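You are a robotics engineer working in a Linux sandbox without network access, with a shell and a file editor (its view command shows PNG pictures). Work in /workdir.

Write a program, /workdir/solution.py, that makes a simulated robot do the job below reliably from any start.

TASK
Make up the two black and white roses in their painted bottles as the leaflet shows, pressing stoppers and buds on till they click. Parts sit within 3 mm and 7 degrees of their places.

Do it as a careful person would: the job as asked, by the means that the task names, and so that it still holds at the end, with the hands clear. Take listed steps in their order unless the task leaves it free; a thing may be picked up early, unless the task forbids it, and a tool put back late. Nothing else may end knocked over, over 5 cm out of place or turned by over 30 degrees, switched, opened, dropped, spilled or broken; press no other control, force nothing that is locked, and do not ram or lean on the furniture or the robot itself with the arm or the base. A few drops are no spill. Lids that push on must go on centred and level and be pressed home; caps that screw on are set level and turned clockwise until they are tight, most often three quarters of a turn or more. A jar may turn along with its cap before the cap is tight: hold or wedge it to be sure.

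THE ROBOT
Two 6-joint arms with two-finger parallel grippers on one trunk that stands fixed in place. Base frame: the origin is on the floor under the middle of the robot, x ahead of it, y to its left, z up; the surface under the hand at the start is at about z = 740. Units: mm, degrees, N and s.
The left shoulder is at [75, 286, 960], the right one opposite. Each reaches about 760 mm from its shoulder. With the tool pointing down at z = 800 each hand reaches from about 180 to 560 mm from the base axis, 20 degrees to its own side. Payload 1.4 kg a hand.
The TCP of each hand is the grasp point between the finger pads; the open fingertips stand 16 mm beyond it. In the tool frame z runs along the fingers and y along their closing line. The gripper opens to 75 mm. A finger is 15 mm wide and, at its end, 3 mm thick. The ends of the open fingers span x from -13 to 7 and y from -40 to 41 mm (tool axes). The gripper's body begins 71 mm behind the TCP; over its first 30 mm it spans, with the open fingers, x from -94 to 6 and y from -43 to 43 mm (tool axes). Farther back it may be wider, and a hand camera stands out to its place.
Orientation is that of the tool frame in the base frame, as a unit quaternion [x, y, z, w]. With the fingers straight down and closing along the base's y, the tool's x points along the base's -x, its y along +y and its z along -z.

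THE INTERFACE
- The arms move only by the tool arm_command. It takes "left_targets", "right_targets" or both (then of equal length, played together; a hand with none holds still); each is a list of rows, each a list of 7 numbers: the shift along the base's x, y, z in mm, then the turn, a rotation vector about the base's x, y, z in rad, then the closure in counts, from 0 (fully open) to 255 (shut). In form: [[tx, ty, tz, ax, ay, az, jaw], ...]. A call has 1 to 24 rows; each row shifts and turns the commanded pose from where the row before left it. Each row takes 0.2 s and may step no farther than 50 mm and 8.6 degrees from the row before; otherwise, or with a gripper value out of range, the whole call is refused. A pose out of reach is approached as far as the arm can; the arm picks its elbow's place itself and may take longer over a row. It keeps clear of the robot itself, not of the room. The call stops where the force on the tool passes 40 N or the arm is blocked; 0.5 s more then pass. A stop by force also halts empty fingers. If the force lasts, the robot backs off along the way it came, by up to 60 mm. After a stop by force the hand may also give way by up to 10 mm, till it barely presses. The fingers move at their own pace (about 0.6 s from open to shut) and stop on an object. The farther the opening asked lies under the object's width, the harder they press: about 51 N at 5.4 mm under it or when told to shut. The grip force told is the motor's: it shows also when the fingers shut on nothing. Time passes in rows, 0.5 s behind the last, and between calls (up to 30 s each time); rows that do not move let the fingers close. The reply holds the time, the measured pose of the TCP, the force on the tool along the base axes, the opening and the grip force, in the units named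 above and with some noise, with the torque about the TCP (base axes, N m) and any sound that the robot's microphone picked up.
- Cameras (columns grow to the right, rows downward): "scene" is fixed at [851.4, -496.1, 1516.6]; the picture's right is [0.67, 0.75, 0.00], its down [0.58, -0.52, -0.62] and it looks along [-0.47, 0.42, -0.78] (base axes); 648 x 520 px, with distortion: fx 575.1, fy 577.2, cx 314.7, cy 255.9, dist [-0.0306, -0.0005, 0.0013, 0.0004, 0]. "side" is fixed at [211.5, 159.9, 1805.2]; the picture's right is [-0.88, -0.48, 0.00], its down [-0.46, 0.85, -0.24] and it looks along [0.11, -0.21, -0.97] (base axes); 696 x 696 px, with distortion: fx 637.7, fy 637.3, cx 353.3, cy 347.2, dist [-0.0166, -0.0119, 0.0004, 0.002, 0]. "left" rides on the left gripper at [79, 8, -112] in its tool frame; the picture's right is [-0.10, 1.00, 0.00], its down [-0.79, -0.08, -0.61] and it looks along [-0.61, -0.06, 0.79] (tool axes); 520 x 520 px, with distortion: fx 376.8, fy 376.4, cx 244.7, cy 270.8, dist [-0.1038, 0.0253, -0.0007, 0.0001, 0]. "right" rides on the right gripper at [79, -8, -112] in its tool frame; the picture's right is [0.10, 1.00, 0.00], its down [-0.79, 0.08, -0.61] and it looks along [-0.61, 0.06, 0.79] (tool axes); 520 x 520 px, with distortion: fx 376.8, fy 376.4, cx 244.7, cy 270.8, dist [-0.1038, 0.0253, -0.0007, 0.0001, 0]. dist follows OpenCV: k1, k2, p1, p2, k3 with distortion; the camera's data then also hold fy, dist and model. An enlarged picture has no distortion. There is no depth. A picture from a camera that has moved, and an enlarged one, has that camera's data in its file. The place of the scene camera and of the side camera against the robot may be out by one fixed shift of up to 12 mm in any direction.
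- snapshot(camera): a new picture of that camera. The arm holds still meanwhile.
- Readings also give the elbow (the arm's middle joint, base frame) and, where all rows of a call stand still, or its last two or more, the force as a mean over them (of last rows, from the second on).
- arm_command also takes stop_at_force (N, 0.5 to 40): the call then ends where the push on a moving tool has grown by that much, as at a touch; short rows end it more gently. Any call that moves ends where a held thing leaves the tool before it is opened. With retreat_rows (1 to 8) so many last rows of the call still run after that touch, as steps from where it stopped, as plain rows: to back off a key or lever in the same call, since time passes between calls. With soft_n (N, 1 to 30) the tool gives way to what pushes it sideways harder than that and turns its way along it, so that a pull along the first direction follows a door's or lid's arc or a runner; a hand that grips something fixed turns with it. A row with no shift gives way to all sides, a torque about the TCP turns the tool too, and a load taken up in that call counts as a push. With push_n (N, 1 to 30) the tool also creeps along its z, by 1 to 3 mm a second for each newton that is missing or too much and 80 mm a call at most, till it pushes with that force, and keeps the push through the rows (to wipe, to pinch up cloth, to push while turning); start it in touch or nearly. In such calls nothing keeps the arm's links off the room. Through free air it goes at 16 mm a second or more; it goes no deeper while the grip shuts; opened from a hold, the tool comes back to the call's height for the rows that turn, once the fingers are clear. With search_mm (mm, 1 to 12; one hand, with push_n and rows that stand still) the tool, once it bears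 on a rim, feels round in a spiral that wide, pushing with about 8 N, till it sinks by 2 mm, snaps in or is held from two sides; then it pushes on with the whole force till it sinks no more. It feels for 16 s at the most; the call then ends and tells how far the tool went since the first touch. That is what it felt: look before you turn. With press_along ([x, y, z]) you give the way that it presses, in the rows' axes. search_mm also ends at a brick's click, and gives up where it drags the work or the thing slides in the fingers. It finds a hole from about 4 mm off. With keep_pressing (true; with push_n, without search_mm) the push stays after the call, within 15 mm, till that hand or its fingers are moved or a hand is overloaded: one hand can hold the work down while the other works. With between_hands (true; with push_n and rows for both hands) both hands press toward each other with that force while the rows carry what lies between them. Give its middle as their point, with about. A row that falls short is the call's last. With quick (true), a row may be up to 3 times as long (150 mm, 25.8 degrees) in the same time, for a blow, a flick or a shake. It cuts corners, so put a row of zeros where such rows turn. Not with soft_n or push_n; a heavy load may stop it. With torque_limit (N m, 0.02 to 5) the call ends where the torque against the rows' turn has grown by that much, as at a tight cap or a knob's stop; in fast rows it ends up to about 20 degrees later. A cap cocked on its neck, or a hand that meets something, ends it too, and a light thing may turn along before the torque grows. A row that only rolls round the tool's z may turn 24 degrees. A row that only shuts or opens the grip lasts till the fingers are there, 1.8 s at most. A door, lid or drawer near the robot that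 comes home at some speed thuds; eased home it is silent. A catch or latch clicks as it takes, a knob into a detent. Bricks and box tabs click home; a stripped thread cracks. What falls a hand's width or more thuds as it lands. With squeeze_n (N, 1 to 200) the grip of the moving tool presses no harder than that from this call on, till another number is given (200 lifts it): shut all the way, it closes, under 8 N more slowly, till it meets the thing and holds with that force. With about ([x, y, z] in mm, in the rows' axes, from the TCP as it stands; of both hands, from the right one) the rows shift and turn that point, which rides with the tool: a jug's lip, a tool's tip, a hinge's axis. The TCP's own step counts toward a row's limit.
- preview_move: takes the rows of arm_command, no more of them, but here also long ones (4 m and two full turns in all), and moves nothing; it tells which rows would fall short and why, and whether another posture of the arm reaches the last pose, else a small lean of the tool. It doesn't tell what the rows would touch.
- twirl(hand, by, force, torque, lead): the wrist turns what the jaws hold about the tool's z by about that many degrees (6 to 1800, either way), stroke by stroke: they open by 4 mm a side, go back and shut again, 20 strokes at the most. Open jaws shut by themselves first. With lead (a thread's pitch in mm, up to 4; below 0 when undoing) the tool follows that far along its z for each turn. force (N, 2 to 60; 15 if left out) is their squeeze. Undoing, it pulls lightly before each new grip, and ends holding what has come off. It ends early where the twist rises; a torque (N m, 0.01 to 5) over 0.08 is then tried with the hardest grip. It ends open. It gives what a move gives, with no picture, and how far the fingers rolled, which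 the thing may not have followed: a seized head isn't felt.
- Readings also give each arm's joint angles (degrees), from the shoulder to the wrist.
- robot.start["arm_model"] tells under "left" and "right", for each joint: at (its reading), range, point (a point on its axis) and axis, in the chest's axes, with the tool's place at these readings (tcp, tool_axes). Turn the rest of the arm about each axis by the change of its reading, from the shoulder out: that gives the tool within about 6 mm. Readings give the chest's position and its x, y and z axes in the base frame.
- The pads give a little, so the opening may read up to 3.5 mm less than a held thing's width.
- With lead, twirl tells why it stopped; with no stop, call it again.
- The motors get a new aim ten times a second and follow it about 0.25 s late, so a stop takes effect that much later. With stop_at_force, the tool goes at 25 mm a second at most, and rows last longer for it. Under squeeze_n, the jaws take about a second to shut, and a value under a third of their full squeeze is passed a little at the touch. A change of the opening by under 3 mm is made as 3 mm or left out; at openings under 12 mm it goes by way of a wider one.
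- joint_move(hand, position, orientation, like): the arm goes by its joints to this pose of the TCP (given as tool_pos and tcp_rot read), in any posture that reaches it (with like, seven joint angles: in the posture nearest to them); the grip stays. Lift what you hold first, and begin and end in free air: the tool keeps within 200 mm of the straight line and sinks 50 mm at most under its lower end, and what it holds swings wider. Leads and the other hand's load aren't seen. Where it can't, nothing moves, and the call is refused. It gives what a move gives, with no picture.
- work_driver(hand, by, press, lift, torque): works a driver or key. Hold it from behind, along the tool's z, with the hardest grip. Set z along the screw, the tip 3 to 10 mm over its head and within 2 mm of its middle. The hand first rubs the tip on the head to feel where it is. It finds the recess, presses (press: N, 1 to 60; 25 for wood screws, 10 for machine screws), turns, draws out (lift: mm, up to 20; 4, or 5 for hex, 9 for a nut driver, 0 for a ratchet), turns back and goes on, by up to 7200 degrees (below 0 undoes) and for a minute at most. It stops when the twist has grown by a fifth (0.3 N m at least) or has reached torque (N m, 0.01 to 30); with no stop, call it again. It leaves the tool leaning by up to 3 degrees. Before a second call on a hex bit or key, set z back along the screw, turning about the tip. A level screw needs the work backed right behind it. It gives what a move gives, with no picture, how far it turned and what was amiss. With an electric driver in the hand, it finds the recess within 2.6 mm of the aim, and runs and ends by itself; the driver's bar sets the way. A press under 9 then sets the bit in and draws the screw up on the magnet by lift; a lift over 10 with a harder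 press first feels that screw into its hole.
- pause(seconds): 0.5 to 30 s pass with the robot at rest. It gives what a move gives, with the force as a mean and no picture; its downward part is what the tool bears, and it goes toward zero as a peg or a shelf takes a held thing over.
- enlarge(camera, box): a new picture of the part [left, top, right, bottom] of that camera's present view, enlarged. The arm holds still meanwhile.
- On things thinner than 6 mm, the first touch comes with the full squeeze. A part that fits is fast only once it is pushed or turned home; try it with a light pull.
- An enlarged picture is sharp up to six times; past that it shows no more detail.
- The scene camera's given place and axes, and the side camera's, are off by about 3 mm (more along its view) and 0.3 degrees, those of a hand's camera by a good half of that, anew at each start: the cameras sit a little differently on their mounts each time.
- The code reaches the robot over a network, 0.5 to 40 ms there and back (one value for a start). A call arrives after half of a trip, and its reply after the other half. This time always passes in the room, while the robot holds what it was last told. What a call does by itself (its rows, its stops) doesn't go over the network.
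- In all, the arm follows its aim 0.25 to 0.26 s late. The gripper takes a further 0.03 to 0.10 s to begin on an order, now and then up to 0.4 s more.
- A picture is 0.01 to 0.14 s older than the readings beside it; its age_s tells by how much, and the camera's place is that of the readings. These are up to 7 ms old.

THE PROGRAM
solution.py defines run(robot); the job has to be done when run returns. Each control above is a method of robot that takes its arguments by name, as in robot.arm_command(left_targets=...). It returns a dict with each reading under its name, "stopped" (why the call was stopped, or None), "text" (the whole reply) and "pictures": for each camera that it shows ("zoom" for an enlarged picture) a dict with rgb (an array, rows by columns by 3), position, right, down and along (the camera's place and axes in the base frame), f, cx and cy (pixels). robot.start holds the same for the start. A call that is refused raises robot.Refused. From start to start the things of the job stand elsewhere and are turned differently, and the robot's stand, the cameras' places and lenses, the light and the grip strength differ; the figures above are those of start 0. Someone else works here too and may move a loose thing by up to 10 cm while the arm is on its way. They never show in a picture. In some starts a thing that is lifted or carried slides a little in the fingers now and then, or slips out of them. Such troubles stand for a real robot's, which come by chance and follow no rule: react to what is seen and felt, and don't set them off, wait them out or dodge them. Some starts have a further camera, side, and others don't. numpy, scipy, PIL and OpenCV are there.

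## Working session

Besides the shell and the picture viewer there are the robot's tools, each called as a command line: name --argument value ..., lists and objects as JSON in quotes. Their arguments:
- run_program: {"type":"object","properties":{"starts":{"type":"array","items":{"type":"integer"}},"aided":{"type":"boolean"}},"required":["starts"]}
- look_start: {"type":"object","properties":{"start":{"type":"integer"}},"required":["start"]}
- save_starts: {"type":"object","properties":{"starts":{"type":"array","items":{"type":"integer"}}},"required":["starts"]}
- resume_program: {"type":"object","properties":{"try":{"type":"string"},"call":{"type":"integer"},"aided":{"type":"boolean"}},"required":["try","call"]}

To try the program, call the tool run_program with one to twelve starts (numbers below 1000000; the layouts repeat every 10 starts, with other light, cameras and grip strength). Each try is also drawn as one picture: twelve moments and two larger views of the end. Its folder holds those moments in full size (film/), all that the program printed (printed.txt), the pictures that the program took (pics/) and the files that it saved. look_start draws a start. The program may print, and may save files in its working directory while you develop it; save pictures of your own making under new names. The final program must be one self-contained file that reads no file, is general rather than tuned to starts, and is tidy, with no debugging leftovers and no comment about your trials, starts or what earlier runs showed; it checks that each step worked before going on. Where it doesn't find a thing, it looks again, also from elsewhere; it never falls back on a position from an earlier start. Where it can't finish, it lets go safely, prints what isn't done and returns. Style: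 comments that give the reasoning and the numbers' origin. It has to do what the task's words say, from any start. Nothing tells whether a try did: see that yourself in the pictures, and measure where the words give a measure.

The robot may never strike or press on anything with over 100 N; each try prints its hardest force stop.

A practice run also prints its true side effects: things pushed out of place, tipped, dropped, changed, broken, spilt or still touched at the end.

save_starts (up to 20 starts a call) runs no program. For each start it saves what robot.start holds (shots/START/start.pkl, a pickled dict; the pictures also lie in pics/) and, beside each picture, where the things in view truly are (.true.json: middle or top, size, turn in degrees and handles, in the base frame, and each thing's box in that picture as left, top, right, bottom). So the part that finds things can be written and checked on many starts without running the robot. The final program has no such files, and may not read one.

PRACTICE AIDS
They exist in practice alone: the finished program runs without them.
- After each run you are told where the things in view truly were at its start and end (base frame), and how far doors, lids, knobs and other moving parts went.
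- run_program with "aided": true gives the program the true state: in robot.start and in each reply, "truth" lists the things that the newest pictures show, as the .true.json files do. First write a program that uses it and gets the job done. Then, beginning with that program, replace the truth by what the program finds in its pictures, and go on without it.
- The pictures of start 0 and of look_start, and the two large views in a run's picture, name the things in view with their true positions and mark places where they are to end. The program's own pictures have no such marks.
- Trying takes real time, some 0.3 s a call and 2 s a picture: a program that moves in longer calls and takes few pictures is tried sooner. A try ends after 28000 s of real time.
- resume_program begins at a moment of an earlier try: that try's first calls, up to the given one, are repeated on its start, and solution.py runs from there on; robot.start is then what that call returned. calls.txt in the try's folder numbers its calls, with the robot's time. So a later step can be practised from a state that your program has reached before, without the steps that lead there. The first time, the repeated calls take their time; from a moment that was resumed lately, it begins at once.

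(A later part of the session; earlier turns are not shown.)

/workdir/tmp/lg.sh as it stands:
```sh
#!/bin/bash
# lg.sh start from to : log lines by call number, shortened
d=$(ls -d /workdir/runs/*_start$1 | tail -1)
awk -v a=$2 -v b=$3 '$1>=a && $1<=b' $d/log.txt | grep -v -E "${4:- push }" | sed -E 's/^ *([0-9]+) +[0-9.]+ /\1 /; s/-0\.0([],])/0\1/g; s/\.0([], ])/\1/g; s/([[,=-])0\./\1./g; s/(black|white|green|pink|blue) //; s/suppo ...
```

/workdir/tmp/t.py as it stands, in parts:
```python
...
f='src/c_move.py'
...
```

run_program --starts '[60,61,62,63,64,65,66,67,68,69,53,56]' --aided true

```text
start 60: the program ran to its end; ended at 2416 s after 1444 calls; force stops 0; side effects: none; picture: runs/026_start60/film.png
truly, at the start (base frame, mm): bud bottle middle [638.0, 108.0, 792.0], turned 115.0 degrees; leaf sprig middle [563.0, 183.0, 763.0], turned -6.0 degrees; stem sleeve middle [609.0, -130.0, 754.0], turned -140.0 degrees; calyx middle [414.0, 149.0, 754.0], turned 61.0 degrees; large petal cup middle [412.0, -339.0, 762.0], turned 69.0 degrees; medium petal cup middle [303.0, 102.0, 762.0], turned 9.0 degrees; small petal cup middle [625.0, -328.0, 752.0], turned -91.0 degrees; bud bottle middle [633.0, -259.0, 787.0], turned 148.0 degrees; leaf sprig middle [292.0, -281.0, 763.0], turned -4.0 degrees; stem sleeve middle [269.0, 237.0, 754.0], turned 75.0 degrees; calyx middle [293.0, -129.0, 754.0], turned 60.0 degrees; large petal cup middle [379.0, 333.0, 762.0], turned 114.0 degrees; medium petal cup middle [486.0, -175.0, 762.0], turned -146.0 degrees; small petal cup middle [272.0, 49.0, 752.0], turned -76.0 degrees; name plate middle [545.0, -5.0, 772.0], turned -90.0 degrees; stopper stem middle [525.0, 235.0, 809.0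], turned -90.0 degrees
truly, at the end (base frame, mm): bud bottle middle [433.0, 47.0, 818.0], turned 126.0 degrees; leaf sprig middle [432.0, 47.0, 902.0], turned -90.0 degrees; stem sleeve middle [434.0, -57.0, 902.0], turned -75.0 degrees; calyx middle [432.0, 47.0, 941.0], turned 46.0 degrees; large petal cup middle [432.0, 47.0, 959.0], turned -162.0 degrees; medium petal cup middle [432.0, 47.0, 965.0], turned 89.0 degrees; small petal cup middle [432.0, 47.0, 971.0], turned -25.0 degrees; bud bottle middle [433.0, -58.0, 808.0], turned -109.0 degrees; leaf sprig middle [433.0, -58.0, 882.0], turned 89.0 degrees; stem sleeve middle [432.0, 47.0, 922.0], turned 113.0 degrees; calyx middle [434.0, -57.0, 921.0], turned -12.0 degrees; large petal cup middle [434.0, -57.0, 939.0], turned 1.0 degrees; medium petal cup middle [434.0, -58.0, 945.0], turned -100.0 degrees; small petal cup middle [434.0, -57.0, 951.0], turned 40.0 degrees; name plate middle [392.0, -5.0, 781.0], turned -90.0 degrees; stopper stem middle [433.0, 47.0, 920.0], turned 95.0 degrees
Both roses are made up.
calls 1444 clock 2415.6

start 61: the program ran to its end; ended at 2235 s after 1374 calls; force stops 0; side effects: none; picture: runs/026_start61/film.png
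truly, at the start (base frame, mm): bud bottle middle [545.0, 95.0, 806.0], turned -104.0 degrees; leaf sprig middle [663.0, 256.0, 754.0], turned -12.0 degrees; stem sleeve middle [354.0, -97.0, 763.0], turned -175.0 degrees; calyx middle [491.0, 155.0, 754.0], turned 70.0 degrees; large petal cup middle [458.0, -286.0, 762.0], turned -72.0 degrees; medium petal cup middle [272.0, 288.0, 755.0], turned 156.0 degrees; small petal cup middle [571.0, -407.0, 752.0], turned -86.0 degrees; bud bottle middle [541.0, -67.0, 796.0], turned 180.0 degrees; leaf sprig middle [643.0, -368.0, 754.0], turned -28.0 degrees; stem sleeve middle [309.0, 114.0, 763.0], turned -137.0 degrees; calyx middle [520.0, -401.0, 745.0], turned -115.0 degrees; large petal cup middle [395.0, 330.0, 762.0], turned 93.0 degrees; medium petal cup middle [459.0, -175.0, 762.0], turned 100.0 degrees; small petal cup middle [409.0, 143.0, 761.0], turned 65.0 degrees; name plate middle [545.0, -5.0, 772.0], turned -90.0 degrees; stopper stem middle [525.0, 235.0, 809.0], turned -90.0 degrees
truly, at the end (base frame, mm): bud bottle middle [433.0, 47.0, 818.0], turned -55.0 degrees; leaf sprig middle [433.0, 47.0, 902.0], turned -90.0 degrees; stem sleeve middle [433.0, -58.0, 902.0], turned -97.0 degrees; calyx middle [432.0, 48.0, 941.0], turned 92.0 degrees; large petal cup middle [433.0, 48.0, 959.0], turned 50.0 degrees; medium petal cup middle [433.0, 47.0, 965.0], turned 130.0 degrees; small petal cup middle [433.0, 48.0, 971.0], turned 1.0 degrees; bud bottle middle [433.0, -58.0, 808.0], turned 102.0 degrees; leaf sprig middle [433.0, -57.0, 882.0], turned 90.0 degrees; stem sleeve middle [433.0, 47.0, 922.0], turned -37.0 degrees; calyx middle [433.0, -58.0, 921.0], turned -66.0 degrees; large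 petal cup middle [433.0, -58.0, 939.0], turned 78.0 degrees; medium petal cup middle [433.0, -58.0, 945.0], turned 96.0 degrees; small petal cup middle [434.0, -58.0, 951.0], turned 105.0 degrees; name plate middle [392.0, -5.0, 781.0], turned -91.0 degrees; stopper stem middle [433.0, 47.0, 920.0], turned -111.0 degrees
Both roses are made up.
calls 1372 clock 2234.7

start 62: the program ran to its end; ended at 2587 s after 1516 calls; force stops 0; side effects: none; picture: runs/026_start62/film.png
truly, at the start (base frame, mm): bud bottle middle [664.0, 203.0, 763.0], turned -93.0 degrees; leaf sprig middle [521.0, 70.0, 763.0], turned 146.0 degrees; stem sleeve middle [479.0, -289.0, 763.0], turned 70.0 degrees; calyx middle [347.0, 195.0, 754.0], turned -78.0 degrees; large petal cup middle [514.0, -167.0, 762.0], turned 78.0 degrees; medium petal cup middle [488.0, 152.0, 762.0], turned 84.0 degrees; small petal cup middle [321.0, -157.0, 761.0], turned 120.0 degrees; bud bottle middle [639.0, -85.0, 778.0], turned 108.0 degrees; leaf sprig middle [334.0, -358.0, 763.0], turned -8.0 degrees; stem sleeve middle [315.0, 248.0, 763.0], turned -96.0 degrees; calyx middle [368.0, -285.0, 754.0], turned -17.0 degrees; large petal cup middle [289.0, 326.0, 762.0], turned -92.0 degrees; medium petal cup middle [638.0, -381.0, 753.0], turned 30.0 degrees; small petal cup middle [273.0, 91.0, 753.0], turned -99.0 degrees; name plate middle [545.0, -5.0, 772.0], turned -90.0 degrees; stopper stem middle [525.0, 235.0, 809.0], turned -90.0 degrees
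truly, at the end (base frame, mm): bud bottle middle [433.0, 47.0, 818.0], turned -159.0 degrees; leaf sprig middle [433.0, 46.0, 902.0], turned 89.0 degrees; stem sleeve middle [433.0, -57.0, 902.0], turned 124.0 degrees; calyx middle [433.0, 46.0, 941.0], turned -37.0 degrees; large petal cup middle [432.0, 46.0, 959.0], turned 92.0 degrees; medium petal cup middle [433.0, 47.0, 965.0], turned -179.0 degrees; small petal cup middle [433.0, 46.0, 971.0], turned 117.0 degrees; bud bottle middle [433.0, -57.0, 808.0], turned -143.0 degrees; leaf sprig middle [433.0, -58.0, 882.0], turned 89.0 degrees; stem sleeve middle [433.0, 46.0, 922.0], turned 141.0 degrees; calyx middle [433.0, -57.0, 921.0], turned -1.0 degrees; large petal cup middle [433.0, -57.0, 939.0], turned 137.0 degrees; medium petal cup middle [433.0, -57.0, 945.0], turned 95.0 degrees; small petal cup middle [433.0, -57.0, 951.0], turned -174.0 degrees; name plate middle [391.0, -4.0, 781.0], turned -90.0 degrees; stopper stem middle [433.0, 47.0, 920.0], turned 117.0 degrees
Trying again: the pink bottle would not go in
Both roses are made up.
calls 1516 clock 2587.0

start 63: the program ran to its end; ended at 2843 s after 1667 calls; force stops 0; side effects: none; picture: runs/026_start63/film.png
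truly, at the start (base frame, mm): bud bottle middle [729.0, 295.0, 797.0], turned 47.0 degrees; leaf sprig middle [656.0, 160.0, 750.0], turned -101.0 degrees; stem sleeve middle [481.0, -232.0, 763.0], turned -77.0 degrees; calyx middle [437.0, 305.0, 754.0], turned 98.0 degrees; large petal cup middle [364.0, -278.0, 762.0], turned 42.0 degrees; medium petal cup middle [323.0, 348.0, 756.0], turned -73.0 degrees; small petal cup middle [379.0, -156.0, 761.0], turned 148.0 degrees; bud bottle middle [509.0, -181.0, 796.0], turned 30.0 degrees; leaf sprig middle [414.0, -210.0, 763.0], turned 7.0 degrees; stem sleeve middle [538.0, 230.0, 763.0], turned -112.0 degrees; calyx middle [341.0, -83.0, 754.0], turned 100.0 degrees; large petal cup middle [503.0, 345.0, 762.0], turned 10.0 degrees; medium petal cup middle [575.0, -45.0, 762.0], turned 166.0 degrees; small petal cup middle [319.0, 262.0, 752.0], turned -35.0 degrees; name plate middle [595.0, 45.0, 772.0], turned -90.0 degrees; stopper stem middle [575.0, 285.0, 809.0], turned -90.0 degrees
truly, at the end (base frame, mm): bud bottle middle [483.0, 97.0, 818.0], turned 31.0 degrees; leaf sprig middle [483.0, 97.0, 902.0], turned -92.0 degrees; stem sleeve middle [483.0, -7.0, 902.0], turned 4.0 degrees; calyx middle [482.0, 97.0, 941.0], turned 38.0 degrees; large petal cup middle [482.0, 97.0, 959.0], turned 173.0 degrees; medium petal cup middle [483.0, 97.0, 965.0], turned -121.0 degrees; small petal cup middle [483.0, 97.0, 971.0], turned -175.0 degrees; bud bottle middle [483.0, -7.0, 808.0], turned 114.0 degrees; leaf sprig middle [483.0, -7.0, 882.0], turned 91.0 degrees; stem sleeve middle [483.0, 97.0, 922.0], turned -146.0 degrees; calyx middle [483.0, -7.0, 921.0], turned 57.0 degrees; large petal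 cup middle [483.0, -7.0, 939.0], turned -14.0 degrees; medium petal cup middle [483.0, -7.0, 945.0], turned 171.0 degrees; small petal cup middle [483.0, -7.0, 951.0], turned 56.0 degrees; name plate middle [442.0, 45.0, 781.0], turned -90.0 degrees; stopper stem middle [483.0, 97.0, 920.0], turned -149.0 degrees
Trying again: the pink bottle would not go in
Trying again: the fingers did not close on the green leaf sprig
Both roses are made up.
calls 1667 clock 2843.3

start 64: the program ran to its end; ended at 1922 s after 1080 calls; force stops 0; side effects: none; picture: runs/026_start64/film.png
truly, at the start (base frame, mm): bud bottle middle [500.0, 270.0, 806.0], turned 3.0 degrees; leaf sprig middle [564.0, 5.0, 763.0], turned -6.0 degrees; stem sleeve middle [550.0, -209.0, 763.0], turned -80.0 degrees; calyx middle [440.0, 134.0, 754.0], turned -172.0 degrees; large petal cup middle [311.0, -154.0, 762.0], turned -21.0 degrees; medium petal cup middle [312.0, 57.0, 762.0], turned -65.0 degrees; small petal cup middle [510.0, -158.0, 761.0], turned -19.0 degrees; bud bottle middle [497.0, -222.0, 796.0], turned -150.0 degrees; leaf sprig middle [540.0, -407.0, 763.0], turned -151.0 degrees; stem sleeve middle [343.0, -46.0, 763.0], turned 129.0 degrees; calyx middle [458.0, -284.0, 754.0], turned 117.0 degrees; large petal cup middle [405.0, 214.0, 762.0], turned 87.0 degrees; medium petal cup middle [389.0, -214.0, 762.0], turned -114.0 degrees; small petal cup middle [298.0, 281.0, 761.0], turned 58.0 degrees; name plate middle [545.0, -55.0, 772.0], turned -90.0 degrees; stopper stem middle [525.0, 185.0, 809.0], turned -90.0 degrees
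truly, at the end (base frame, mm): bud bottle middle [433.0, -3.0, 818.0], turned 55.0 degrees; leaf sprig middle [433.0, -3.0, 902.0], turned -89.0 degrees; stem sleeve middle [432.0, -107.0, 902.0], turned -40.0 degrees; calyx middle [433.0, -4.0, 941.0], turned -151.0 degrees; large petal cup middle [433.0, -4.0, 959.0], turned -67.0 degrees; medium petal cup middle [433.0, -4.0, 965.0], turned -84.0 degrees; small petal cup middle [433.0, -4.0, 971.0], turned -95.0 degrees; bud bottle middle [433.0, -108.0, 808.0], turned -150.0 degrees; leaf sprig middle [433.0, -108.0, 882.0], turned -89.0 degrees; stem sleeve middle [433.0, -3.0, 922.0], turned 105.0 degrees; calyx middle [432.0, -108.0, 921.0], turned 124.0 degrees; large petal cup middle [432.0, -108.0, 939.0], turned 23.0 degrees; medium petal cup middle [432.0, -107.0, 945.0], turned -102.0 degrees; small petal cup middle [432.0, -108.0, 951.0], turned 49.0 degrees; name plate middle [392.0, -55.0, 781.0], turned -90.0 degrees; stopper stem middle [433.0, -3.0, 920.0], turned -148.0 degrees
Both roses are made up.
calls 1080 clock 1921.7

start 65: the program ran to its end; ended at 2111 s after 1242 calls; force stops 0; side effects: none; picture: runs/026_start65/film.png
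truly, at the start (base frame, mm): bud bottle middle [592.0, 108.0, 806.0], turned -98.0 degrees; leaf sprig middle [618.0, 322.0, 763.0], turned -95.0 degrees; stem sleeve middle [627.0, -186.0, 763.0], turned 165.0 degrees; calyx middle [526.0, 286.0, 754.0], turned -56.0 degrees; large petal cup middle [380.0, -61.0, 762.0], turned -146.0 degrees; medium petal cup middle [322.0, 215.0, 755.0], turned -82.0 degrees; small petal cup middle [357.0, -146.0, 761.0], turned -34.0 degrees; bud bottle middle [519.0, -145.0, 796.0], turned 111.0 degrees; leaf sprig middle [612.0, -334.0, 755.0], turned -86.0 degrees; stem sleeve middle [321.0, 272.0, 746.0], turned -90.0 degrees; calyx middle [680.0, -239.0, 745.0], turned 127.0 degrees; large petal cup middle [315.0, 67.0, 754.0], turned 122.0 degrees; medium petal cup middle [520.0, -281.0, 762.0], turned 56.0 degrees; small petal cup middle [445.0, 306.0, 761.0], turned 20.0 degrees; name plate middle [595.0, 45.0, 772.0], turned -90.0 degrees; stopper stem middle [575.0, 285.0, 809.0], turned -90.0 degrees
truly, at the end (base frame, mm): bud bottle middle [483.0, 97.0, 818.0], turned -176.0 degrees; leaf sprig middle [483.0, 97.0, 902.0], turned -90.0 degrees; stem sleeve middle [483.0, -7.0, 902.0], turned -150.0 degrees; calyx middle [483.0, 97.0, 941.0], turned -78.0 degrees; large petal cup middle [483.0, 97.0, 959.0], turned 151.0 degrees; medium petal cup middle [483.0, 97.0, 965.0], turned -173.0 degrees; small petal cup middle [483.0, 97.0, 971.0], turned 69.0 degrees; bud bottle middle [483.0, -7.0, 808.0], turned -138.0 degrees; leaf sprig middle [483.0, -7.0, 882.0], turned 90.0 degrees; stem sleeve middle [483.0, 97.0, 922.0], turned 13.0 degrees; calyx middle [483.0, -7.0, 921.0], turned 136.0 degrees;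 large petal cup middle [483.0, -7.0, 939.0], turned -177.0 degrees; medium petal cup middle [483.0, -7.0, 945.0], turned 110.0 degrees; small petal cup middle [483.0, -7.0, 951.0], turned 13.0 degrees; name plate middle [442.0, 45.0, 781.0], turned -90.0 degrees; stopper stem middle [483.0, 97.0, 920.0], turned -100.0 degrees
Both roses are made up.
calls 1242 clock 2110.6

start 66: the program ran to its end; ended at 2240 s after 1216 calls; force stops 0; side effects: none; picture: runs/026_start66/film.png
truly, at the start (base frame, mm): bud bottle middle [518.0, 114.0, 806.0], turned 82.0 degrees; leaf sprig middle [573.0, 282.0, 763.0], turned -83.0 degrees; stem sleeve middle [364.0, -334.0, 763.0], turned 148.0 degrees; calyx middle [370.0, 119.0, 754.0], turned 60.0 degrees; large petal cup middle [440.0, -195.0, 762.0], turned 143.0 degrees; medium petal cup middle [460.0, 238.0, 762.0], turned -129.0 degrees; small petal cup middle [501.0, -407.0, 752.0], turned 24.0 degrees; bud bottle middle [566.0, -122.0, 796.0], turned 117.0 degrees; leaf sprig middle [392.0, -133.0, 763.0], turned -2.0 degrees; stem sleeve middle [473.0, 184.0, 763.0], turned -25.0 degrees; calyx middle [404.0, -281.0, 754.0], turned 30.0 degrees; large petal cup middle [295.0, 219.0, 762.0], turned 73.0 degrees; medium petal cup middle [643.0, -270.0, 753.0], turned -178.0 degrees; small petal cup middle [273.0, 85.0, 753.0], turned 143.0 degrees; name plate middle [545.0, -5.0, 772.0], turned -90.0 degrees; stopper stem middle [525.0, 235.0, 809.0], turned -90.0 degrees
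truly, at the end (base frame, mm): bud bottle middle [432.0, 47.0, 818.0], turned 74.0 degrees; leaf sprig middle [433.0, 47.0, 902.0], turned -90.0 degrees; stem sleeve middle [433.0, -57.0, 902.0], turned -156.0 degrees; calyx middle [432.0, 46.0, 941.0], turned 124.0 degrees; large petal cup middle [432.0, 46.0, 959.0], turned 139.0 degrees; medium petal cup middle [432.0, 46.0, 965.0], turned -105.0 degrees; small petal cup middle [432.0, 46.0, 971.0], turned 171.0 degrees; bud bottle middle [433.0, -57.0, 808.0], turned 158.0 degrees; leaf sprig middle [433.0, -57.0, 882.0], turned 91.0 degrees; stem sleeve middle [432.0, 46.0, 922.0], turned 33.0 degrees; calyx middle [432.0, -57.0, 921.0], turned 125.0 degrees; large petal cup middle [433.0, -57.0, 939.0], turned -13.0 degrees; medium petal cup middle [432.0, -57.0, 945.0], turned 173.0 degrees; small petal cup middle [432.0, -57.0, 951.0], turned 122.0 degrees; name plate middle [392.0, -5.0, 781.0], turned -90.0 degrees; stopper stem middle [432.0, 47.0, 920.0], turned -179.0 degrees
Trying again: the green leaf sprig is not where it should be
Trying again: the black bud slipped out of the fingers
Both roses are made up.
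calls 1216 clock 2239.9

start 67: the program ran to its end; ended at 2393 s after 1371 calls; force stops 0; side effects: none; picture: runs/026_start67/film.png
truly, at the start (base frame, mm): bud bottle middle [574.0, 47.0, 806.0], turned 179.0 degrees; leaf sprig middle [596.0, 228.0, 755.0], turned -177.0 degrees; stem sleeve middle [406.0, -203.0, 763.0], turned -9.0 degrees; calyx middle [265.0, 135.0, 745.0], turned -1.0 degrees; large petal cup middle [344.0, -335.0, 762.0], turned 136.0 degrees; medium petal cup middle [369.0, 183.0, 762.0], turned 17.0 degrees; small petal cup middle [526.0, -128.0, 761.0], turned 125.0 degrees; bud bottle middle [525.0, -215.0, 796.0], turned -90.0 degrees; leaf sprig middle [645.0, -407.0, 754.0], turned -39.0 degrees; stem sleeve middle [485.0, 230.0, 763.0], turned 119.0 degrees; calyx middle [327.0, -168.0, 754.0], turned 36.0 degrees; large petal cup middle [430.0, 265.0, 762.0], turned -90.0 degrees; medium petal cup middle [598.0, -265.0, 756.0], turned -115.0 degrees; small petal cup middle [294.0, -25.0, 761.0], turned -55.0 degrees; name plate middle [545.0, -55.0, 772.0], turned -90.0 degrees; stopper stem middle [525.0, 185.0, 809.0], turned -90.0 degrees
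truly, at the end (base frame, mm): bud bottle middle [433.0, -3.0, 818.0], turned 93.0 degrees; leaf sprig middle [433.0, -3.0, 902.0], turned 89.0 degrees; stem sleeve middle [434.0, -107.0, 902.0], turned 18.0 degrees; calyx middle [433.0, -3.0, 941.0], turned -126.0 degrees; large petal cup middle [433.0, -3.0, 959.0], turned -109.0 degrees; medium petal cup middle [433.0, -4.0, 965.0], turned 4.0 degrees; small petal cup middle [433.0, -4.0, 971.0], turned 80.0 degrees; bud bottle middle [434.0, -107.0, 808.0], turned -176.0 degrees; leaf sprig middle [434.0, -107.0, 882.0], turned 90.0 degrees; stem sleeve middle [433.0, -3.0, 922.0], turned 152.0 degrees; calyx middle [434.0, -107.0, 921.0], turned 113.0 degrees; large petal cup middle [434.0, -107.0, 939.0], turned -117.0 degrees; medium petal cup middle [434.0, -107.0, 945.0], turned 68.0 degrees; small petal cup middle [434.0, -107.0, 951.0], turned -87.0 degrees; name plate middle [392.0, -55.0, 781.0], turned -90.0 degrees; stopper stem middle [433.0, -3.0, 920.0], turned -117.0 degrees
Trying again: the white medium cup is not where it should be
Both roses are made up.
calls 1371 clock 2393.3

start 68: the program ran to its end; ended at 2651 s after 1566 calls; force stops 0; side effects: none; picture: runs/026_start68/film.png
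truly, at the start (base frame, mm): bud bottle middle [646.0, 162.0, 784.0], turned 122.0 degrees; leaf sprig middle [525.0, 365.0, 763.0], turned 0.0 degrees; stem sleeve middle [616.0, -232.0, 754.0], turned 163.0 degrees; calyx middle [276.0, 129.0, 748.0], turned 107.0 degrees; large petal cup middle [426.0, -245.0, 762.0], turned -127.0 degrees; medium petal cup middle [468.0, 281.0, 762.0], turned 160.0 degrees; small petal cup middle [496.0, -145.0, 761.0], turned -115.0 degrees; bud bottle middle [408.0, -97.0, 796.0], turned -137.0 degrees; leaf sprig middle [299.0, -180.0, 763.0], turned 152.0 degrees; stem sleeve middle [296.0, 276.0, 763.0], turned -51.0 degrees; calyx middle [581.0, -360.0, 745.0], turned -173.0 degrees; large petal cup middle [367.0, 300.0, 762.0], turned -116.0 degrees; medium petal cup middle [597.0, -93.0, 755.0], turned 144.0 degrees; small petal cup middle [343.0, 156.0, 761.0], turned 116.0 degrees; name plate middle [545.0, 45.0, 772.0], turned -90.0 degrees; stopper stem middle [525.0, 285.0, 809.0], turned -90.0 degrees
truly, at the end (base frame, mm): bud bottle middle [432.0, 97.0, 818.0], turned 111.0 degrees; leaf sprig middle [432.0, 96.0, 902.0], turned -88.0 degrees; stem sleeve middle [433.0, -7.0, 902.0], turned -174.0 degrees; calyx middle [432.0, 97.0, 941.0], turned 0.0 degrees; large petal cup middle [432.0, 97.0, 959.0], turned -17.0 degrees; medium petal cup middle [432.0, 97.0, 965.0], turned 156.0 degrees; small petal cup middle [432.0, 97.0, 971.0], turned -152.0 degrees; bud bottle middle [432.0, -7.0, 808.0], turned 172.0 degrees; leaf sprig middle [432.0, -8.0, 882.0], turned 89.0 degrees; stem sleeve middle [432.0, 97.0, 922.0], turned -133.0 degrees; calyx middle [433.0, -8.0, 921.0], turned -64.0 degrees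; large petal cup middle [432.0, -7.0, 939.0], turned 133.0 degrees; medium petal cup middle [432.0, -7.0, 945.0], turned 5.0 degrees; small petal cup middle [432.0, -7.0, 951.0], turned 120.0 degrees; name plate middle [392.0, 45.0, 781.0], turned -90.0 degrees; stopper stem middle [432.0, 97.0, 920.0], turned 32.0 degrees
Trying again: the white medium cup is not where it should be
Both roses are made up.
calls 1566 clock 2650.9

start 69: the program ran to its end; ended at 2321 s after 1295 calls; force stops 0; side effects: none; picture: runs/026_start69/film.png
truly, at the start (base frame, mm): bud bottle middle [587.0, 47.0, 806.0], turned -117.0 degrees; leaf sprig middle [657.0, 254.0, 754.0], turned -143.0 degrees; stem sleeve middle [385.0, -168.0, 763.0], turned 111.0 degrees; calyx middle [489.0, 122.0, 754.0], turned -89.0 degrees; large petal cup middle [352.0, -231.0, 762.0], turned 95.0 degrees; medium petal cup middle [388.0, 58.0, 762.0], turned -103.0 degrees; small petal cup middle [341.0, -374.0, 761.0], turned 145.0 degrees; bud bottle middle [517.0, -319.0, 796.0], turned 110.0 degrees; leaf sprig middle [488.0, -235.0, 763.0], turned 152.0 degrees; stem sleeve middle [380.0, -3.0, 763.0], turned 125.0 degrees; calyx middle [402.0, -309.0, 754.0], turned 127.0 degrees; large petal cup middle [392.0, 242.0, 762.0], turned 65.0 degrees; medium petal cup middle [666.0, -400.0, 753.0], turned 29.0 degrees; small petal cup middle [434.0, 136.0, 761.0], turned 90.0 degrees; name plate middle [595.0, -55.0, 772.0], turned -90.0 degrees; stopper stem middle [575.0, 185.0, 809.0], turned -90.0 degrees
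truly, at the end (base frame, mm): bud bottle middle [483.0, -3.0, 818.0], turned -71.0 degrees; leaf sprig middle [483.0, -3.0, 902.0], turned 91.0 degrees; stem sleeve middle [483.0, -108.0, 902.0], turned 153.0 degrees; calyx middle [482.0, -3.0, 941.0], turned -21.0 degrees; large petal cup middle [482.0, -3.0, 959.0], turned 98.0 degrees; medium petal cup middle [482.0, -3.0, 965.0], turned 170.0 degrees; small petal cup middle [482.0, -3.0, 971.0], turned -118.0 degrees; bud bottle middle [483.0, -108.0, 808.0], turned 94.0 degrees; leaf sprig middle [482.0, -108.0, 882.0], turned -90.0 degrees; stem sleeve middle [482.0, -3.0, 922.0], turned 169.0 degrees; calyx middle [483.0, -108.0, 921.0], turned -176.0 degrees; large petal cup middle [483.0, -107.0, 939.0], turned -28.0 degrees; medium petal cup middle [483.0, -108.0, 945.0], turned 42.0 degrees; small petal cup middle [483.0, -108.0, 951.0], turned 74.0 degrees; name plate middle [442.0, -55.0, 781.0], turned -90.0 degrees; stopper stem middle [483.0, -3.0, 920.0], turned -108.0 degrees
Trying again: the blue bottle slipped out of the fingers
Trying again: the green leaf sprig is not where it should be
Both roses are made up.
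calls 1295 clock 2321.3

start 53: the program ran to its end; ended at 2775 s after 1469 calls; force stops 0; side effects: none; picture: runs/026_start53/film.png
truly, at the start (base frame, mm): bud bottle middle [729.0, 295.0, 797.0], turned 47.0 degrees; leaf sprig middle [656.0, 160.0, 750.0], turned -101.0 degrees; stem sleeve middle [481.0, -232.0, 763.0], turned -77.0 degrees; calyx middle [437.0, 305.0, 754.0], turned 98.0 degrees; large petal cup middle [364.0, -278.0, 762.0], turned 42.0 degrees; medium petal cup middle [323.0, 348.0, 756.0], turned -73.0 degrees; small petal cup middle [379.0, -156.0, 761.0], turned 148.0 degrees; bud bottle middle [509.0, -181.0, 796.0], turned 30.0 degrees; leaf sprig middle [414.0, -210.0, 763.0], turned 7.0 degrees; stem sleeve middle [538.0, 230.0, 763.0], turned -112.0 degrees; calyx middle [341.0, -83.0, 754.0], turned 100.0 degrees; large petal cup middle [503.0, 345.0, 762.0], turned 10.0 degrees; medium petal cup middle [575.0, -45.0, 762.0], turned 166.0 degrees; small petal cup middle [319.0, 262.0, 752.0], turned -35.0 degrees; name plate middle [595.0, 45.0, 772.0], turned -90.0 degrees; stopper stem middle [575.0, 285.0, 809.0], turned -90.0 degrees
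truly, at the end (base frame, mm): bud bottle middle [484.0, 97.0, 818.0], turned 31.0 degrees; leaf sprig middle [484.0, 97.0, 902.0], turned -91.0 degrees; stem sleeve middle [483.0, -7.0, 902.0], turned -127.0 degrees; calyx middle [484.0, 97.0, 941.0], turned 87.0 degrees; large petal cup middle [484.0, 97.0, 959.0], turned 154.0 degrees; medium petal cup middle [484.0, 97.0, 965.0], turned -133.0 degrees; small petal cup middle [484.0, 97.0, 971.0], turned -168.0 degrees; bud bottle middle [483.0, -7.0, 808.0], turned 83.0 degrees; leaf sprig middle [483.0, -7.0, 882.0], turned 90.0 degrees; stem sleeve middle [484.0, 97.0, 922.0], turned -112.0 degrees; calyx middle [483.0, -7.0, 921.0], turned 18.0 degrees; large petal cup middle [483.0, -7.0, 939.0], turned -103.0 degrees; medium petal cup middle [483.0, -7.0, 945.0], turned 141.0 degrees; small petal cup middle [483.0, -7.0, 951.0], turned 62.0 degrees; name plate middle [442.0, 45.0, 781.0], turned -90.0 degrees; stopper stem middle [484.0, 97.0, 920.0], turned -62.0 degrees
Trying again: the pink bottle does not sit right
Trying again: the pink bottle is not where it should be
Trying again: the fingers did not close on the green leaf sprig
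Trying again: the black medium cup is not where it should be
Both roses are made up.
calls 1469 clock 2775.2

start 56: the program ran to its end; ended at 2139 s after 1226 calls; force stops 0; side effects: none; picture: runs/026_start56/film.png
truly, at the start (base frame, mm): bud bottle middle [518.0, 114.0, 806.0], turned 82.0 degrees; leaf sprig middle [573.0, 282.0, 763.0], turned -83.0 degrees; stem sleeve middle [364.0, -334.0, 763.0], turned 148.0 degrees; calyx middle [370.0, 119.0, 754.0], turned 60.0 degrees; large petal cup middle [440.0, -195.0, 762.0], turned 143.0 degrees; medium petal cup middle [460.0, 238.0, 762.0], turned -129.0 degrees; small petal cup middle [502.0, -407.0, 752.0], turned 24.0 degrees; bud bottle middle [566.0, -122.0, 796.0], turned 117.0 degrees; leaf sprig middle [392.0, -133.0, 763.0], turned -1.0 degrees; stem sleeve middle [473.0, 184.0, 763.0], turned -25.0 degrees; calyx middle [404.0, -281.0, 754.0], turned 30.0 degrees; large petal cup middle [295.0, 219.0, 762.0], turned 73.0 degrees; medium petal cup middle [644.0, -270.0, 753.0], turned -178.0 degrees; small petal cup middle [273.0, 85.0, 753.0], turned 143.0 degrees; name plate middle [545.0, -5.0, 772.0], turned -90.0 degrees; stopper stem middle [525.0, 235.0, 809.0], turned -90.0 degrees
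truly, at the end (base frame, mm): bud bottle middle [433.0, 48.0, 818.0], turned -6.0 degrees; leaf sprig middle [433.0, 48.0, 902.0], turned -90.0 degrees; stem sleeve middle [433.0, -57.0, 902.0], turned -178.0 degrees; calyx middle [433.0, 48.0, 941.0], turned 144.0 degrees; large petal cup middle [433.0, 48.0, 959.0], turned -120.0 degrees; medium petal cup middle [433.0, 48.0, 965.0], turned 159.0 degrees; small petal cup middle [433.0, 48.0, 971.0], turned 79.0 degrees; bud bottle middle [433.0, -57.0, 808.0], turned -172.0 degrees; leaf sprig middle [433.0, -56.0, 882.0], turned 90.0 degrees; stem sleeve middle [433.0, 48.0, 922.0], turned -111.0 degrees; calyx middle [433.0, -57.0, 921.0], turned 16.0 degrees; large petal cup middle [433.0, -57.0, 939.0], turned 53.0 degrees; medium petal cup middle [433.0, -57.0, 945.0], turned 177.0 degrees; small petal cup middle [433.0, -57.0, 951.0], turned 100.0 degrees; name plate middle [392.0, -5.0, 781.0], turned -90.0 degrees; stopper stem middle [433.0, 48.0, 920.0], turned -111.0 degrees
Trying again: the white bud is not where it should be
Both roses are made up.
calls 1226 clock 2139.0
```

```bash
cd /workdir; cp -r src tmp/src_026; cp solution.py tmp/solution_026.py; for s in 60 61 62 63 64 65 66 67 68 69 53 56; do echo "== $s"; tmp/lg.sh $s 1 9999 XXX | grep -E " (click|pressed|cut short|TROUBLE|check bud|check stopper)" | cut -c1-170; done
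```

```text
== 60
659 click off=[.3,.5,-2.2,.3,.5,.3] force=[1.4,-1.3,14.5] gap=4.8 
668 check stopper stem off=[-.2,-.1,.2,.1,0,0] tilt=.2 
722 click off=[-1.1,.6,-1,-.6,.6,.1] force=[-2.3,-.9,16.3] gap=5.1 
731 check stopper stem off=[.1,0,.6,-.1,0,0] tilt=.2 
1379 click off=[4,-2.2,-1.8,.3,.8,.2] force=[.7,-1.1,8.4] gap=15.6 
1386 check bud off=[.2,.6,-.6,1.8,.3,0] tilt=1.6 
1435 click off=[-.8,-3.6,-3.4,.4,.8,-.1] force=[-1.5,4.4,8.5] gap=15.6 
1442 check bud off=[.3,-.2,.1,1.3,.6,0] tilt=1.3 
== 61
623 click off=[-.4,.6,-.9,.8,.7,-.1] force=[-2.3,.6,14.8] gap=4.9 
631 check stopper stem off=[0,-.1,.2,.1,-.3,0] tilt=.2 
680 click off=[.8,-.2,-1.9,-.3,.3,0] force=[.9,.5,15] gap=4.9 
688 check stopper stem off=[0,-.1,.6,.3,-.1,0] tilt=2.1 
1310 click off=[1.2,-1,-1.2,.8,-.1,0] force=[-.1,.9,8.2] gap=14.8 
1317 check bud off=[-1.5,-.4,.4,-.7,1.1,0] tilt=1.5 
1360 click off=[3.8,-1,-.3,-1.9,-.3,-.3] force=[.2,3.3,7.5] gap=14.8 
1370 check bud off=[-.5,.1,.1,-.6,-1.1,0] tilt=1 
== 62
554 TROUBLE what=Trouble('the bottle would not go in') where=['<lambda>2353', 'advance2317', 'put_in2265'] 
789 click off=[-.1,-.3,-3.3,.3,.8,0] force=[1.8,-1,15.3] gap=4.9 
798 check stopper stem off=[-.1,-.1,.3,.1,0,0] tilt=.3 
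852 click off=[-.7,.1,-4,-.4,.8,0] force=[-.9,-.4,17.2] gap=4.9 
861 check stopper stem off=[.1,0,1.1,-.2,0,0] tilt=.2 
1449 click off=[.9,-4.9,-3.9,-.1,.6,-.3] force=[-1.3,1.1,10.9] gap=15.6 
1459 check bud off=[-.5,-.1,.8,-.8,.8,0] tilt=1 
1503 click off=[2.3,3.4,-1,-.3,.9,0] force=[-.2,.4,7.2] gap=15.6 
1513 check bud off=[-.3,.7,.6,1.3,.3,0] tilt=1.2 
== 63
446 TROUBLE what=Trouble('the bottle would not go in') where=['<lambda>2353', 'advance2317', 'put_in2265'] 
697 click off=[-.1,1.5,-1.2,.4,.5,0] force=[-2.6,1,14.8] gap=5 
705 check stopper stem off=[0,-.1,.2,0,0,0] tilt=.5 
764 click off=[-.5,-1.3,-3.9,-.5,.7,0] force=[-1.2,-.5,15.1] gap=4.9 
773 check stopper stem off=[0,.1,.5,.2,-.1,0] tilt=.7 
795 TROUBLE what=Trouble('the fingers did not close on the leaf sprig') where=['<lambda>2353', 'advance2308', 'take2018'] 
1581 click off=[3.6,-.8,-4.9,1.1,1.3,0] force=[.1,.8,13.5] gap=15.1 
1587 check bud off=[.2,.1,.1,1.9,-.5,0] tilt=2.3 
1659 click off=[1.8,4,-.8,-1,1,.1] force=[-1.2,-1.2,4.9] gap=15.5 
1665 check bud off=[.1,-.1,.2,-1.6,-.8,0] tilt=2.4 
== 64
347 click off=[0,2,.2,1.7,1.5,-.1] force=[-3.5,2.3,16.5] gap=4.9 
356 check stopper stem off=[0,0,0,-.1,0,0] tilt=.2 
404 click off=[-1,.1,-2,-.5,.6,.1] force=[-1,-.4,14.2] gap=4.9 
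413 check stopper stem off=[-.1,0,.4,-.1,.1,0] tilt=.8 
1012 click off=[3.7,-.3,-1.5,.5,.2,.2] force=[.8,.3,8.3] gap=15.1 
1019 check bud off=[-.2,.3,.2,.2,.4,0] tilt=.6 
1070 click off=[1.3,.7,-1.5,-2.2,1.5,-.1] force=[.1,.6,9.7] gap=14.8 
1078 check bud off=[.2,.1,.1,.5,-.5,0] tilt=1 
== 65
368 click off=[-1.3,1,-1.8,.5,.5,0] force=[-3,1.1,15.8] gap=5 
375 check stopper stem off=[0,0,0,0,.3,0] tilt=.3 
431 click off=[-1.5,-2.5,-3.4,-.9,.7,.1] force=[-1.5,.1,15.2] gap=4.9 
441 check stopper stem off=[0,0,.4,.2,.1,0] tilt=.5 
1164 click off=[1,-.7,-2.9,.4,.8,.4] force=[.5,.9,12.9] gap=15.5 
1172 check bud off=[.7,-.1,.2,-1.2,-1.4,0] tilt=1.5 
1233 click off=[3.8,2.9,0,-.4,-.4,0] force=[-1.3,.8,5.6] gap=15.5 
1240 check bud off=[-.6,.2,-.5,.7,.4,0] tilt=.7 
== 66
310 click off=[-.9,-1.1,-3,.9,1.5,-.2] force=[1.2,-.5,16.5] gap=4.9 
317 check stopper stem off=[-.2,0,-.1,-.1,.3,0] tilt=.2 
371 click off=[1.3,.4,-1.6,-1,1.1,0] force=[3.5,1.4,13.5] gap=5 
379 check stopper stem off=[.1,0,.6,0,.1,0] tilt=.6 
438 TROUBLE what=Trouble('the leaf sprig is not where it should be') where=['<lambda>2353', 'advance2308', 'take2013', 'approach2006'] 
1010 cut short why=stopped in row 10 (left hand): the held thing left the tool; the commanded pose is now the measured one force=[-.8,0,.6] 
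1012 TROUBLE what=Trouble('the bud slipped out of the fingers') where=['<lambda>2353', 'advance2308', 'take2025', 'glide464', 'go450', 'play396', 'mind_load405'] 
1027 cut short why=None force=[.8,0,.7] 
1123 click off=[-.3,-1.9,-3.3,.8,2.2,-.3] force=[1.4,1.1,12.5] gap=14.6 
1131 check bud off=[-.2,1.1,0,1.4,.3,0] tilt=1.4 
1203 click off=[.7,.7,-3.8,.2,.7,.1] force=[.9,-.7,10.9] gap=14.6 
1214 check bud off=[.7,.2,.4,.1,-3,0] tilt=3 
== 67
385 click off=[-1.3,2.7,-1.2,.6,.7,-.1] force=[-.3,-1,16.6] gap=5 
394 check stopper stem off=[0,-.1,-.3,-.1,.1,0] tilt=.1 
444 click off=[-.1,1,-2.3,-.3,.9,.1] force=[.6,-.1,15.3] gap=5 
452 check stopper stem off=[0,-.1,.8,-.1,.3,0] tilt=.8 
1012 TROUBLE what=Trouble('the medium cup is not where it should be') where=['<lambda>2353', 'advance2304', 'inspect1989'] 
1279 click off=[1.4,-2.2,-3.2,1.2,.7,-.3] force=[-.9,.2,13] gap=15.5 
1286 check bud off=[-.2,.3,.3,-1,.4,0] tilt=1.2 
1362 click off=[2,1.2,-1.9,-.8,0,-.1] force=[-2.1,-3.3,6.7] gap=15.1 
1369 check bud off=[0,.1,.2,1.5,-.9,0] tilt=2.1 
== 68
651 click off=[.4,-1.4,-2.6,.8,1.6,-.1] force=[.6,.2,15.7] gap=4.9 
660 check stopper stem off=[0,0,0,0,0,0] tilt=.3 
712 click off=[-1,.3,-1.9,-.5,0,.1] force=[1,1.6,14.2] gap=4.9 
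720 check stopper stem off=[0,-.1,.5,.1,-.1,0] tilt=.2 
1239 TROUBLE what=Trouble('the medium cup is not where it should be') where=['<lambda>2353', 'advance2304', 'inspect1989'] 
1501 click off=[.6,-4,-1.8,-.2,1.6,-.7] force=[-1.9,-.2,10.3] gap=15.4 
1509 check bud off=[-.4,-.2,.6,.5,.3,0] tilt=.4 
1557 click off=[1.3,3,-.7,-.8,1,.3] force=[-.7,-.2,4.4] gap=15.4 
1564 check bud off=[-.2,.5,.4,.6,.6,0] tilt=1 
== 69
241 cut short why=stopped in row 6 (right hand): the held thing left the tool; the commanded pose is now the measured one force=[-1.3,-.1,.8] 
243 TROUBLE what=Trouble('the bottle slipped out of the fingers') where=['<lambda>2353', 'advance2317', 'put_in2256', 'move1873', 'go450', 'play396', 'mind_load405'] 
424 click off=[-1.6,.3,-3.8,1.4,1.7,0] force=[.8,-.3,16.3] gap=5 
433 check stopper stem off=[-.1,-.1,-.2,-.1,.3,0] tilt=.6 
479 click off=[-.4,-.4,-1.8,-.4,.7,.1] force=[-4.4,-1.3,14.8] gap=5 
488 check stopper stem off=[-.1,-.2,.4,-.1,-.3,0] tilt=.5 
558 TROUBLE what=Trouble('the leaf sprig is not where it should be') where=['<lambda>2353', 'advance2304', 'inspect1989'] 
1230 click off=[2.2,.2,-2.3,.5,.3,-.1] force=[.4,.5,8.6] gap=15.7 
1237 check bud off=[-.2,.2,.8,.4,-.1,0] tilt=.2 
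1286 click off=[2,2.2,-1.1,-.6,.6,.2] force=[1.2,.9,5.5] gap=15.4 
1293 check bud off=[-.5,-.1,.3,-.3,.6,0] tilt=.6 
== 53
236 TROUBLE what=Trouble('the bottle does not sit right') where=['<lambda>2353', 'advance2320', 'check2287'] 
238 cut short why=stopped in row 13 (right hand): the arm was blocked (hand on the other arm); the commanded pose is now the measured one force=[-1,-1.6,2.3] 
246 TROUBLE what=Trouble('the bottle is not where it should be') where=['<lambda>2353', 'advance2304', 'inspect1989'] 
494 click off=[.1,.8,-.7,.4,.2,-.1] force=[1.4,-1.2,14.6] gap=4.9 
503 check stopper stem off=[0,-.1,-.3,-.1,0,0] tilt=.3 
557 click off=[-1.2,-.7,-4.1,-.4,.7,0] force=[1.1,.6,15.7] gap=4.9 
566 check stopper stem off=[0,0,.4,.1,-.1,0] tilt=.6 
615 TROUBLE what=Trouble('the fingers did not close on the leaf sprig') where=['<lambda>2353', 'advance2308', 'take2018'] 
1050 TROUBLE what=Trouble('the medium cup is not where it should be') where=['<lambda>2353', 'advance2304', 'inspect1989'] 
1375 click off=[2,-.2,-.4,.8,-.1,.3] force=[1.4,-1.8,6.6] gap=15.7 
1383 check bud off=[0,-.2,.4,-1.6,-.7,0] tilt=1.7 
1460 click off=[.2,4,-2.5,-.5,.4,.4] force=[.8,.5,9.3] gap=15.7 
1467 check bud off=[.1,-1.4,-.2,-2.7,-1.2,0] tilt=3.3 
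== 56
367 click off=[-.9,.5,-1.5,.4,.5,0] force=[-1.6,.5,12.8] gap=4.8 
376 check stopper stem off=[0,-.2,0,0,.1,0] tilt=.2 
424 click off=[0,-.5,-2.7,-.5,.8,0] force=[-.9,-.8,13.6] gap=4.8 
433 check stopper stem off=[-.1,.1,.6,-.2,.2,0] tilt=.7 
1059 click off=[1.3,-1,.3,.2,.8,0] force=[-2.3,3.5,-1.4] gap=15.4 
1066 check bud off=[-.2,.6,-.8,.8,.6,0] tilt=1.1 
1100 TROUBLE what=Trouble('the bud is not where it should be') where=['<lambda>2353', 'advance2304', 'inspect1989'] 
1217 click off=[1.1,2.4,-3.3,-.7,1.3,0] force=[1.5,1.6,10.8] gap=15.6 
1224 check bud off=[.6,0,-.1,.7,0,0] tilt=.5 
```

View /workdir/runs/026_start66/film.png

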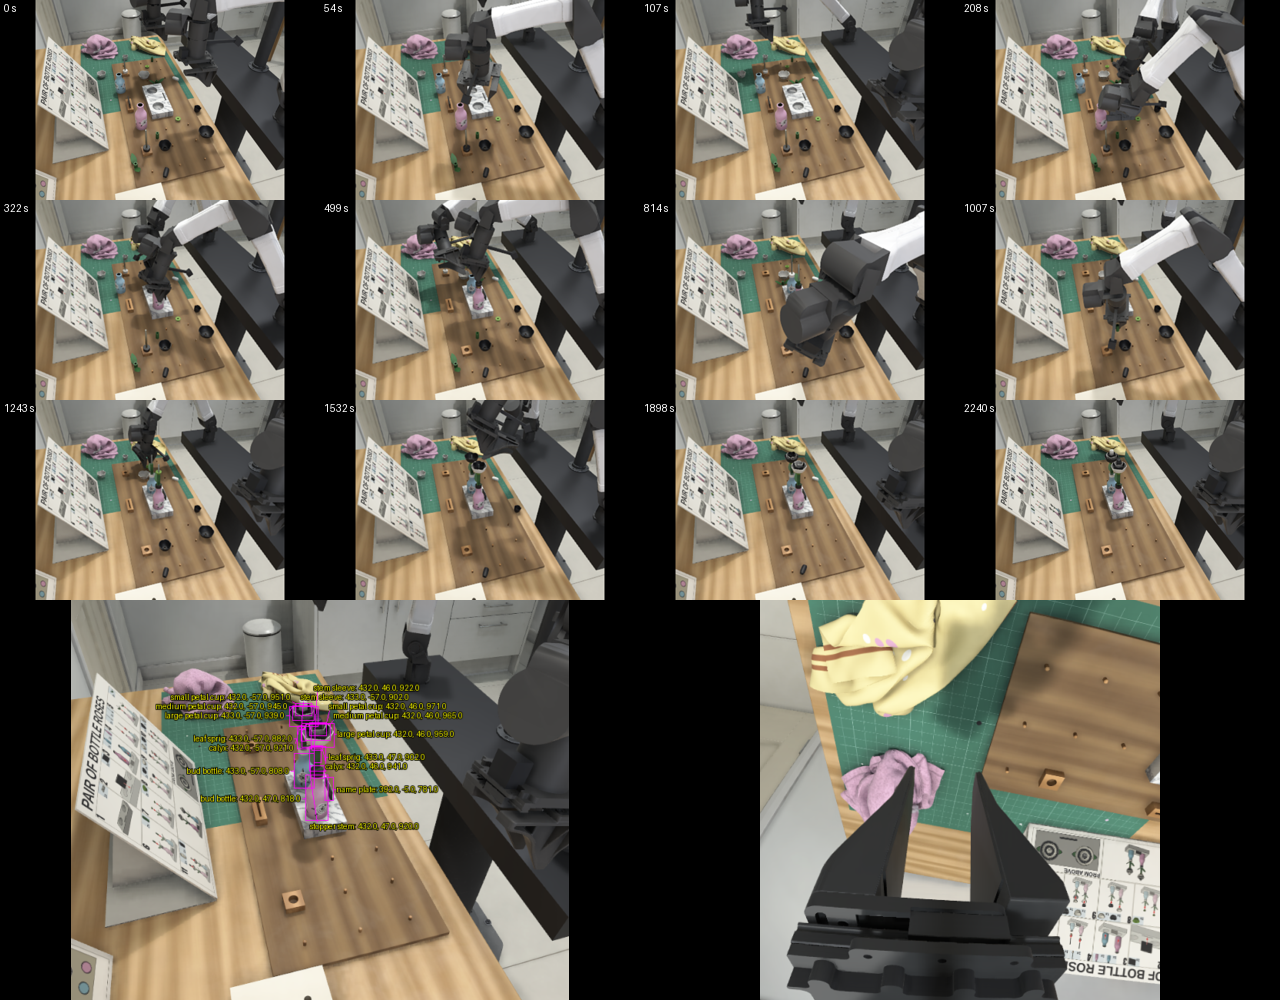

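```bash
cd /workdir; ls tmp/*.png | head -50; ls runs | sed -E 's/_start.*//' | uniq -c | tr '\n' ' '; ls runs/001*/pics | head -30
```

```text
tmp/a.png
tmp/a1.png
tmp/a2.png
tmp/b.png
tmp/c.png
tmp/d.png
tmp/e.png
      1 002       1 003       1 004       1 005       1 006       3 007       1 008       1 009       2 010       1 011       1 012       1 013       1 014      10 015       3 016       1 017       1 018       1 019       1 020      10 021       1 022       4 023       1 024_play44       1 024_play46      10 025      12 026 ls: cannot access 'runs/001*/pics': No such file or directory
```

```bash
cd /workdir; ls runs/002*/ runs/002*/pics runs/003*/pics runs/004*/pics | head -70; ls runs/026_start66 runs/026_start66/pics | head -40; du -sh runs; df -h . | tail -1
```

```text
runs/002_start2/:
pics

runs/002_start2/pics:
000_left.json
000_left.png
000_right.json
000_right.png
000_scene.json
000_scene.png
000_side.json
000_side.png

runs/003_start0/pics:
000_left.json
000_left.png
000_right.json
000_right.png
000_scene.json
000_scene.png
000_side.json
000_side.png
001_zoom.json
001_zoom.png
002_zoom.json
002_zoom.png
003_zoom.json
003_zoom.png
004_zoom.json
004_zoom.png
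005_zoom.json
005_zoom.png
006_zoom.json
006_zoom.png
007_zoom.json
007_zoom.png
008_left.json
008_left.png

runs/004_start6/pics:
000_left.json
000_left.png
000_right.json
000_right.png
000_scene.json
000_scene.png
000_side.json
000_side.png
001_zoom.json
001_zoom.png
002_zoom.json
002_zoom.png
003_zoom.json
003_zoom.png
004_zoom.json
004_zoom.png
005_zoom.json
005_zoom.png
006_zoom.json
006_zoom.png
007_zoom.json
007_zoom.png
008_zoom.json
008_zoom.png
runs/026_start66:
calls.pkl
calls.txt
ck
film
film.png
log.txt
ov
pics
printed.txt
solution.py
survey.pkl
survey1080.pkl
survey503.pkl

runs/026_start66/pics:
000_left.json
000_left.png
000_right.json
000_right.png
000_scene.json
000_scene.png
000_side.json
000_side.png
006_left.json
006_left.png
008_left.json
008_left.png
011_left.json
011_left.png
013_left.json
013_left.png
016_left.json
016_left.png
018_left.json
018_left.png
022_left.json
022_left.png
025_left.json
025_left.png
12G	runs
/dev/vda        252G   14G   68G  17% /
```

```bash
cd /workdir/tmp; cat > t1.py <<'EOF'
import cv2,numpy as np,glob
fs=sorted(glob.glob('../runs/003_start0/pics/*zoom.png'))+sorted(glob.glob('../runs/004_start6/pics/*zoom.png'))
print(len(fs))
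ims=[cv2.putText(cv2.resize(cv2.imread(f),(240,240)),f[8:11]+'/'+f.split('/')[-1][:3],(3,14),0,.5,(0,0,255),1) for f in fs[:24]]
while len(ims)%6: ims.append(ims[0]*0)
cv2.imwrite('a.png',np.vstack([np.hstack(ims[i:i+6]) for i in range(0,len(ims),6)]))
EOF
python3 t1.py
```

```text
15
```

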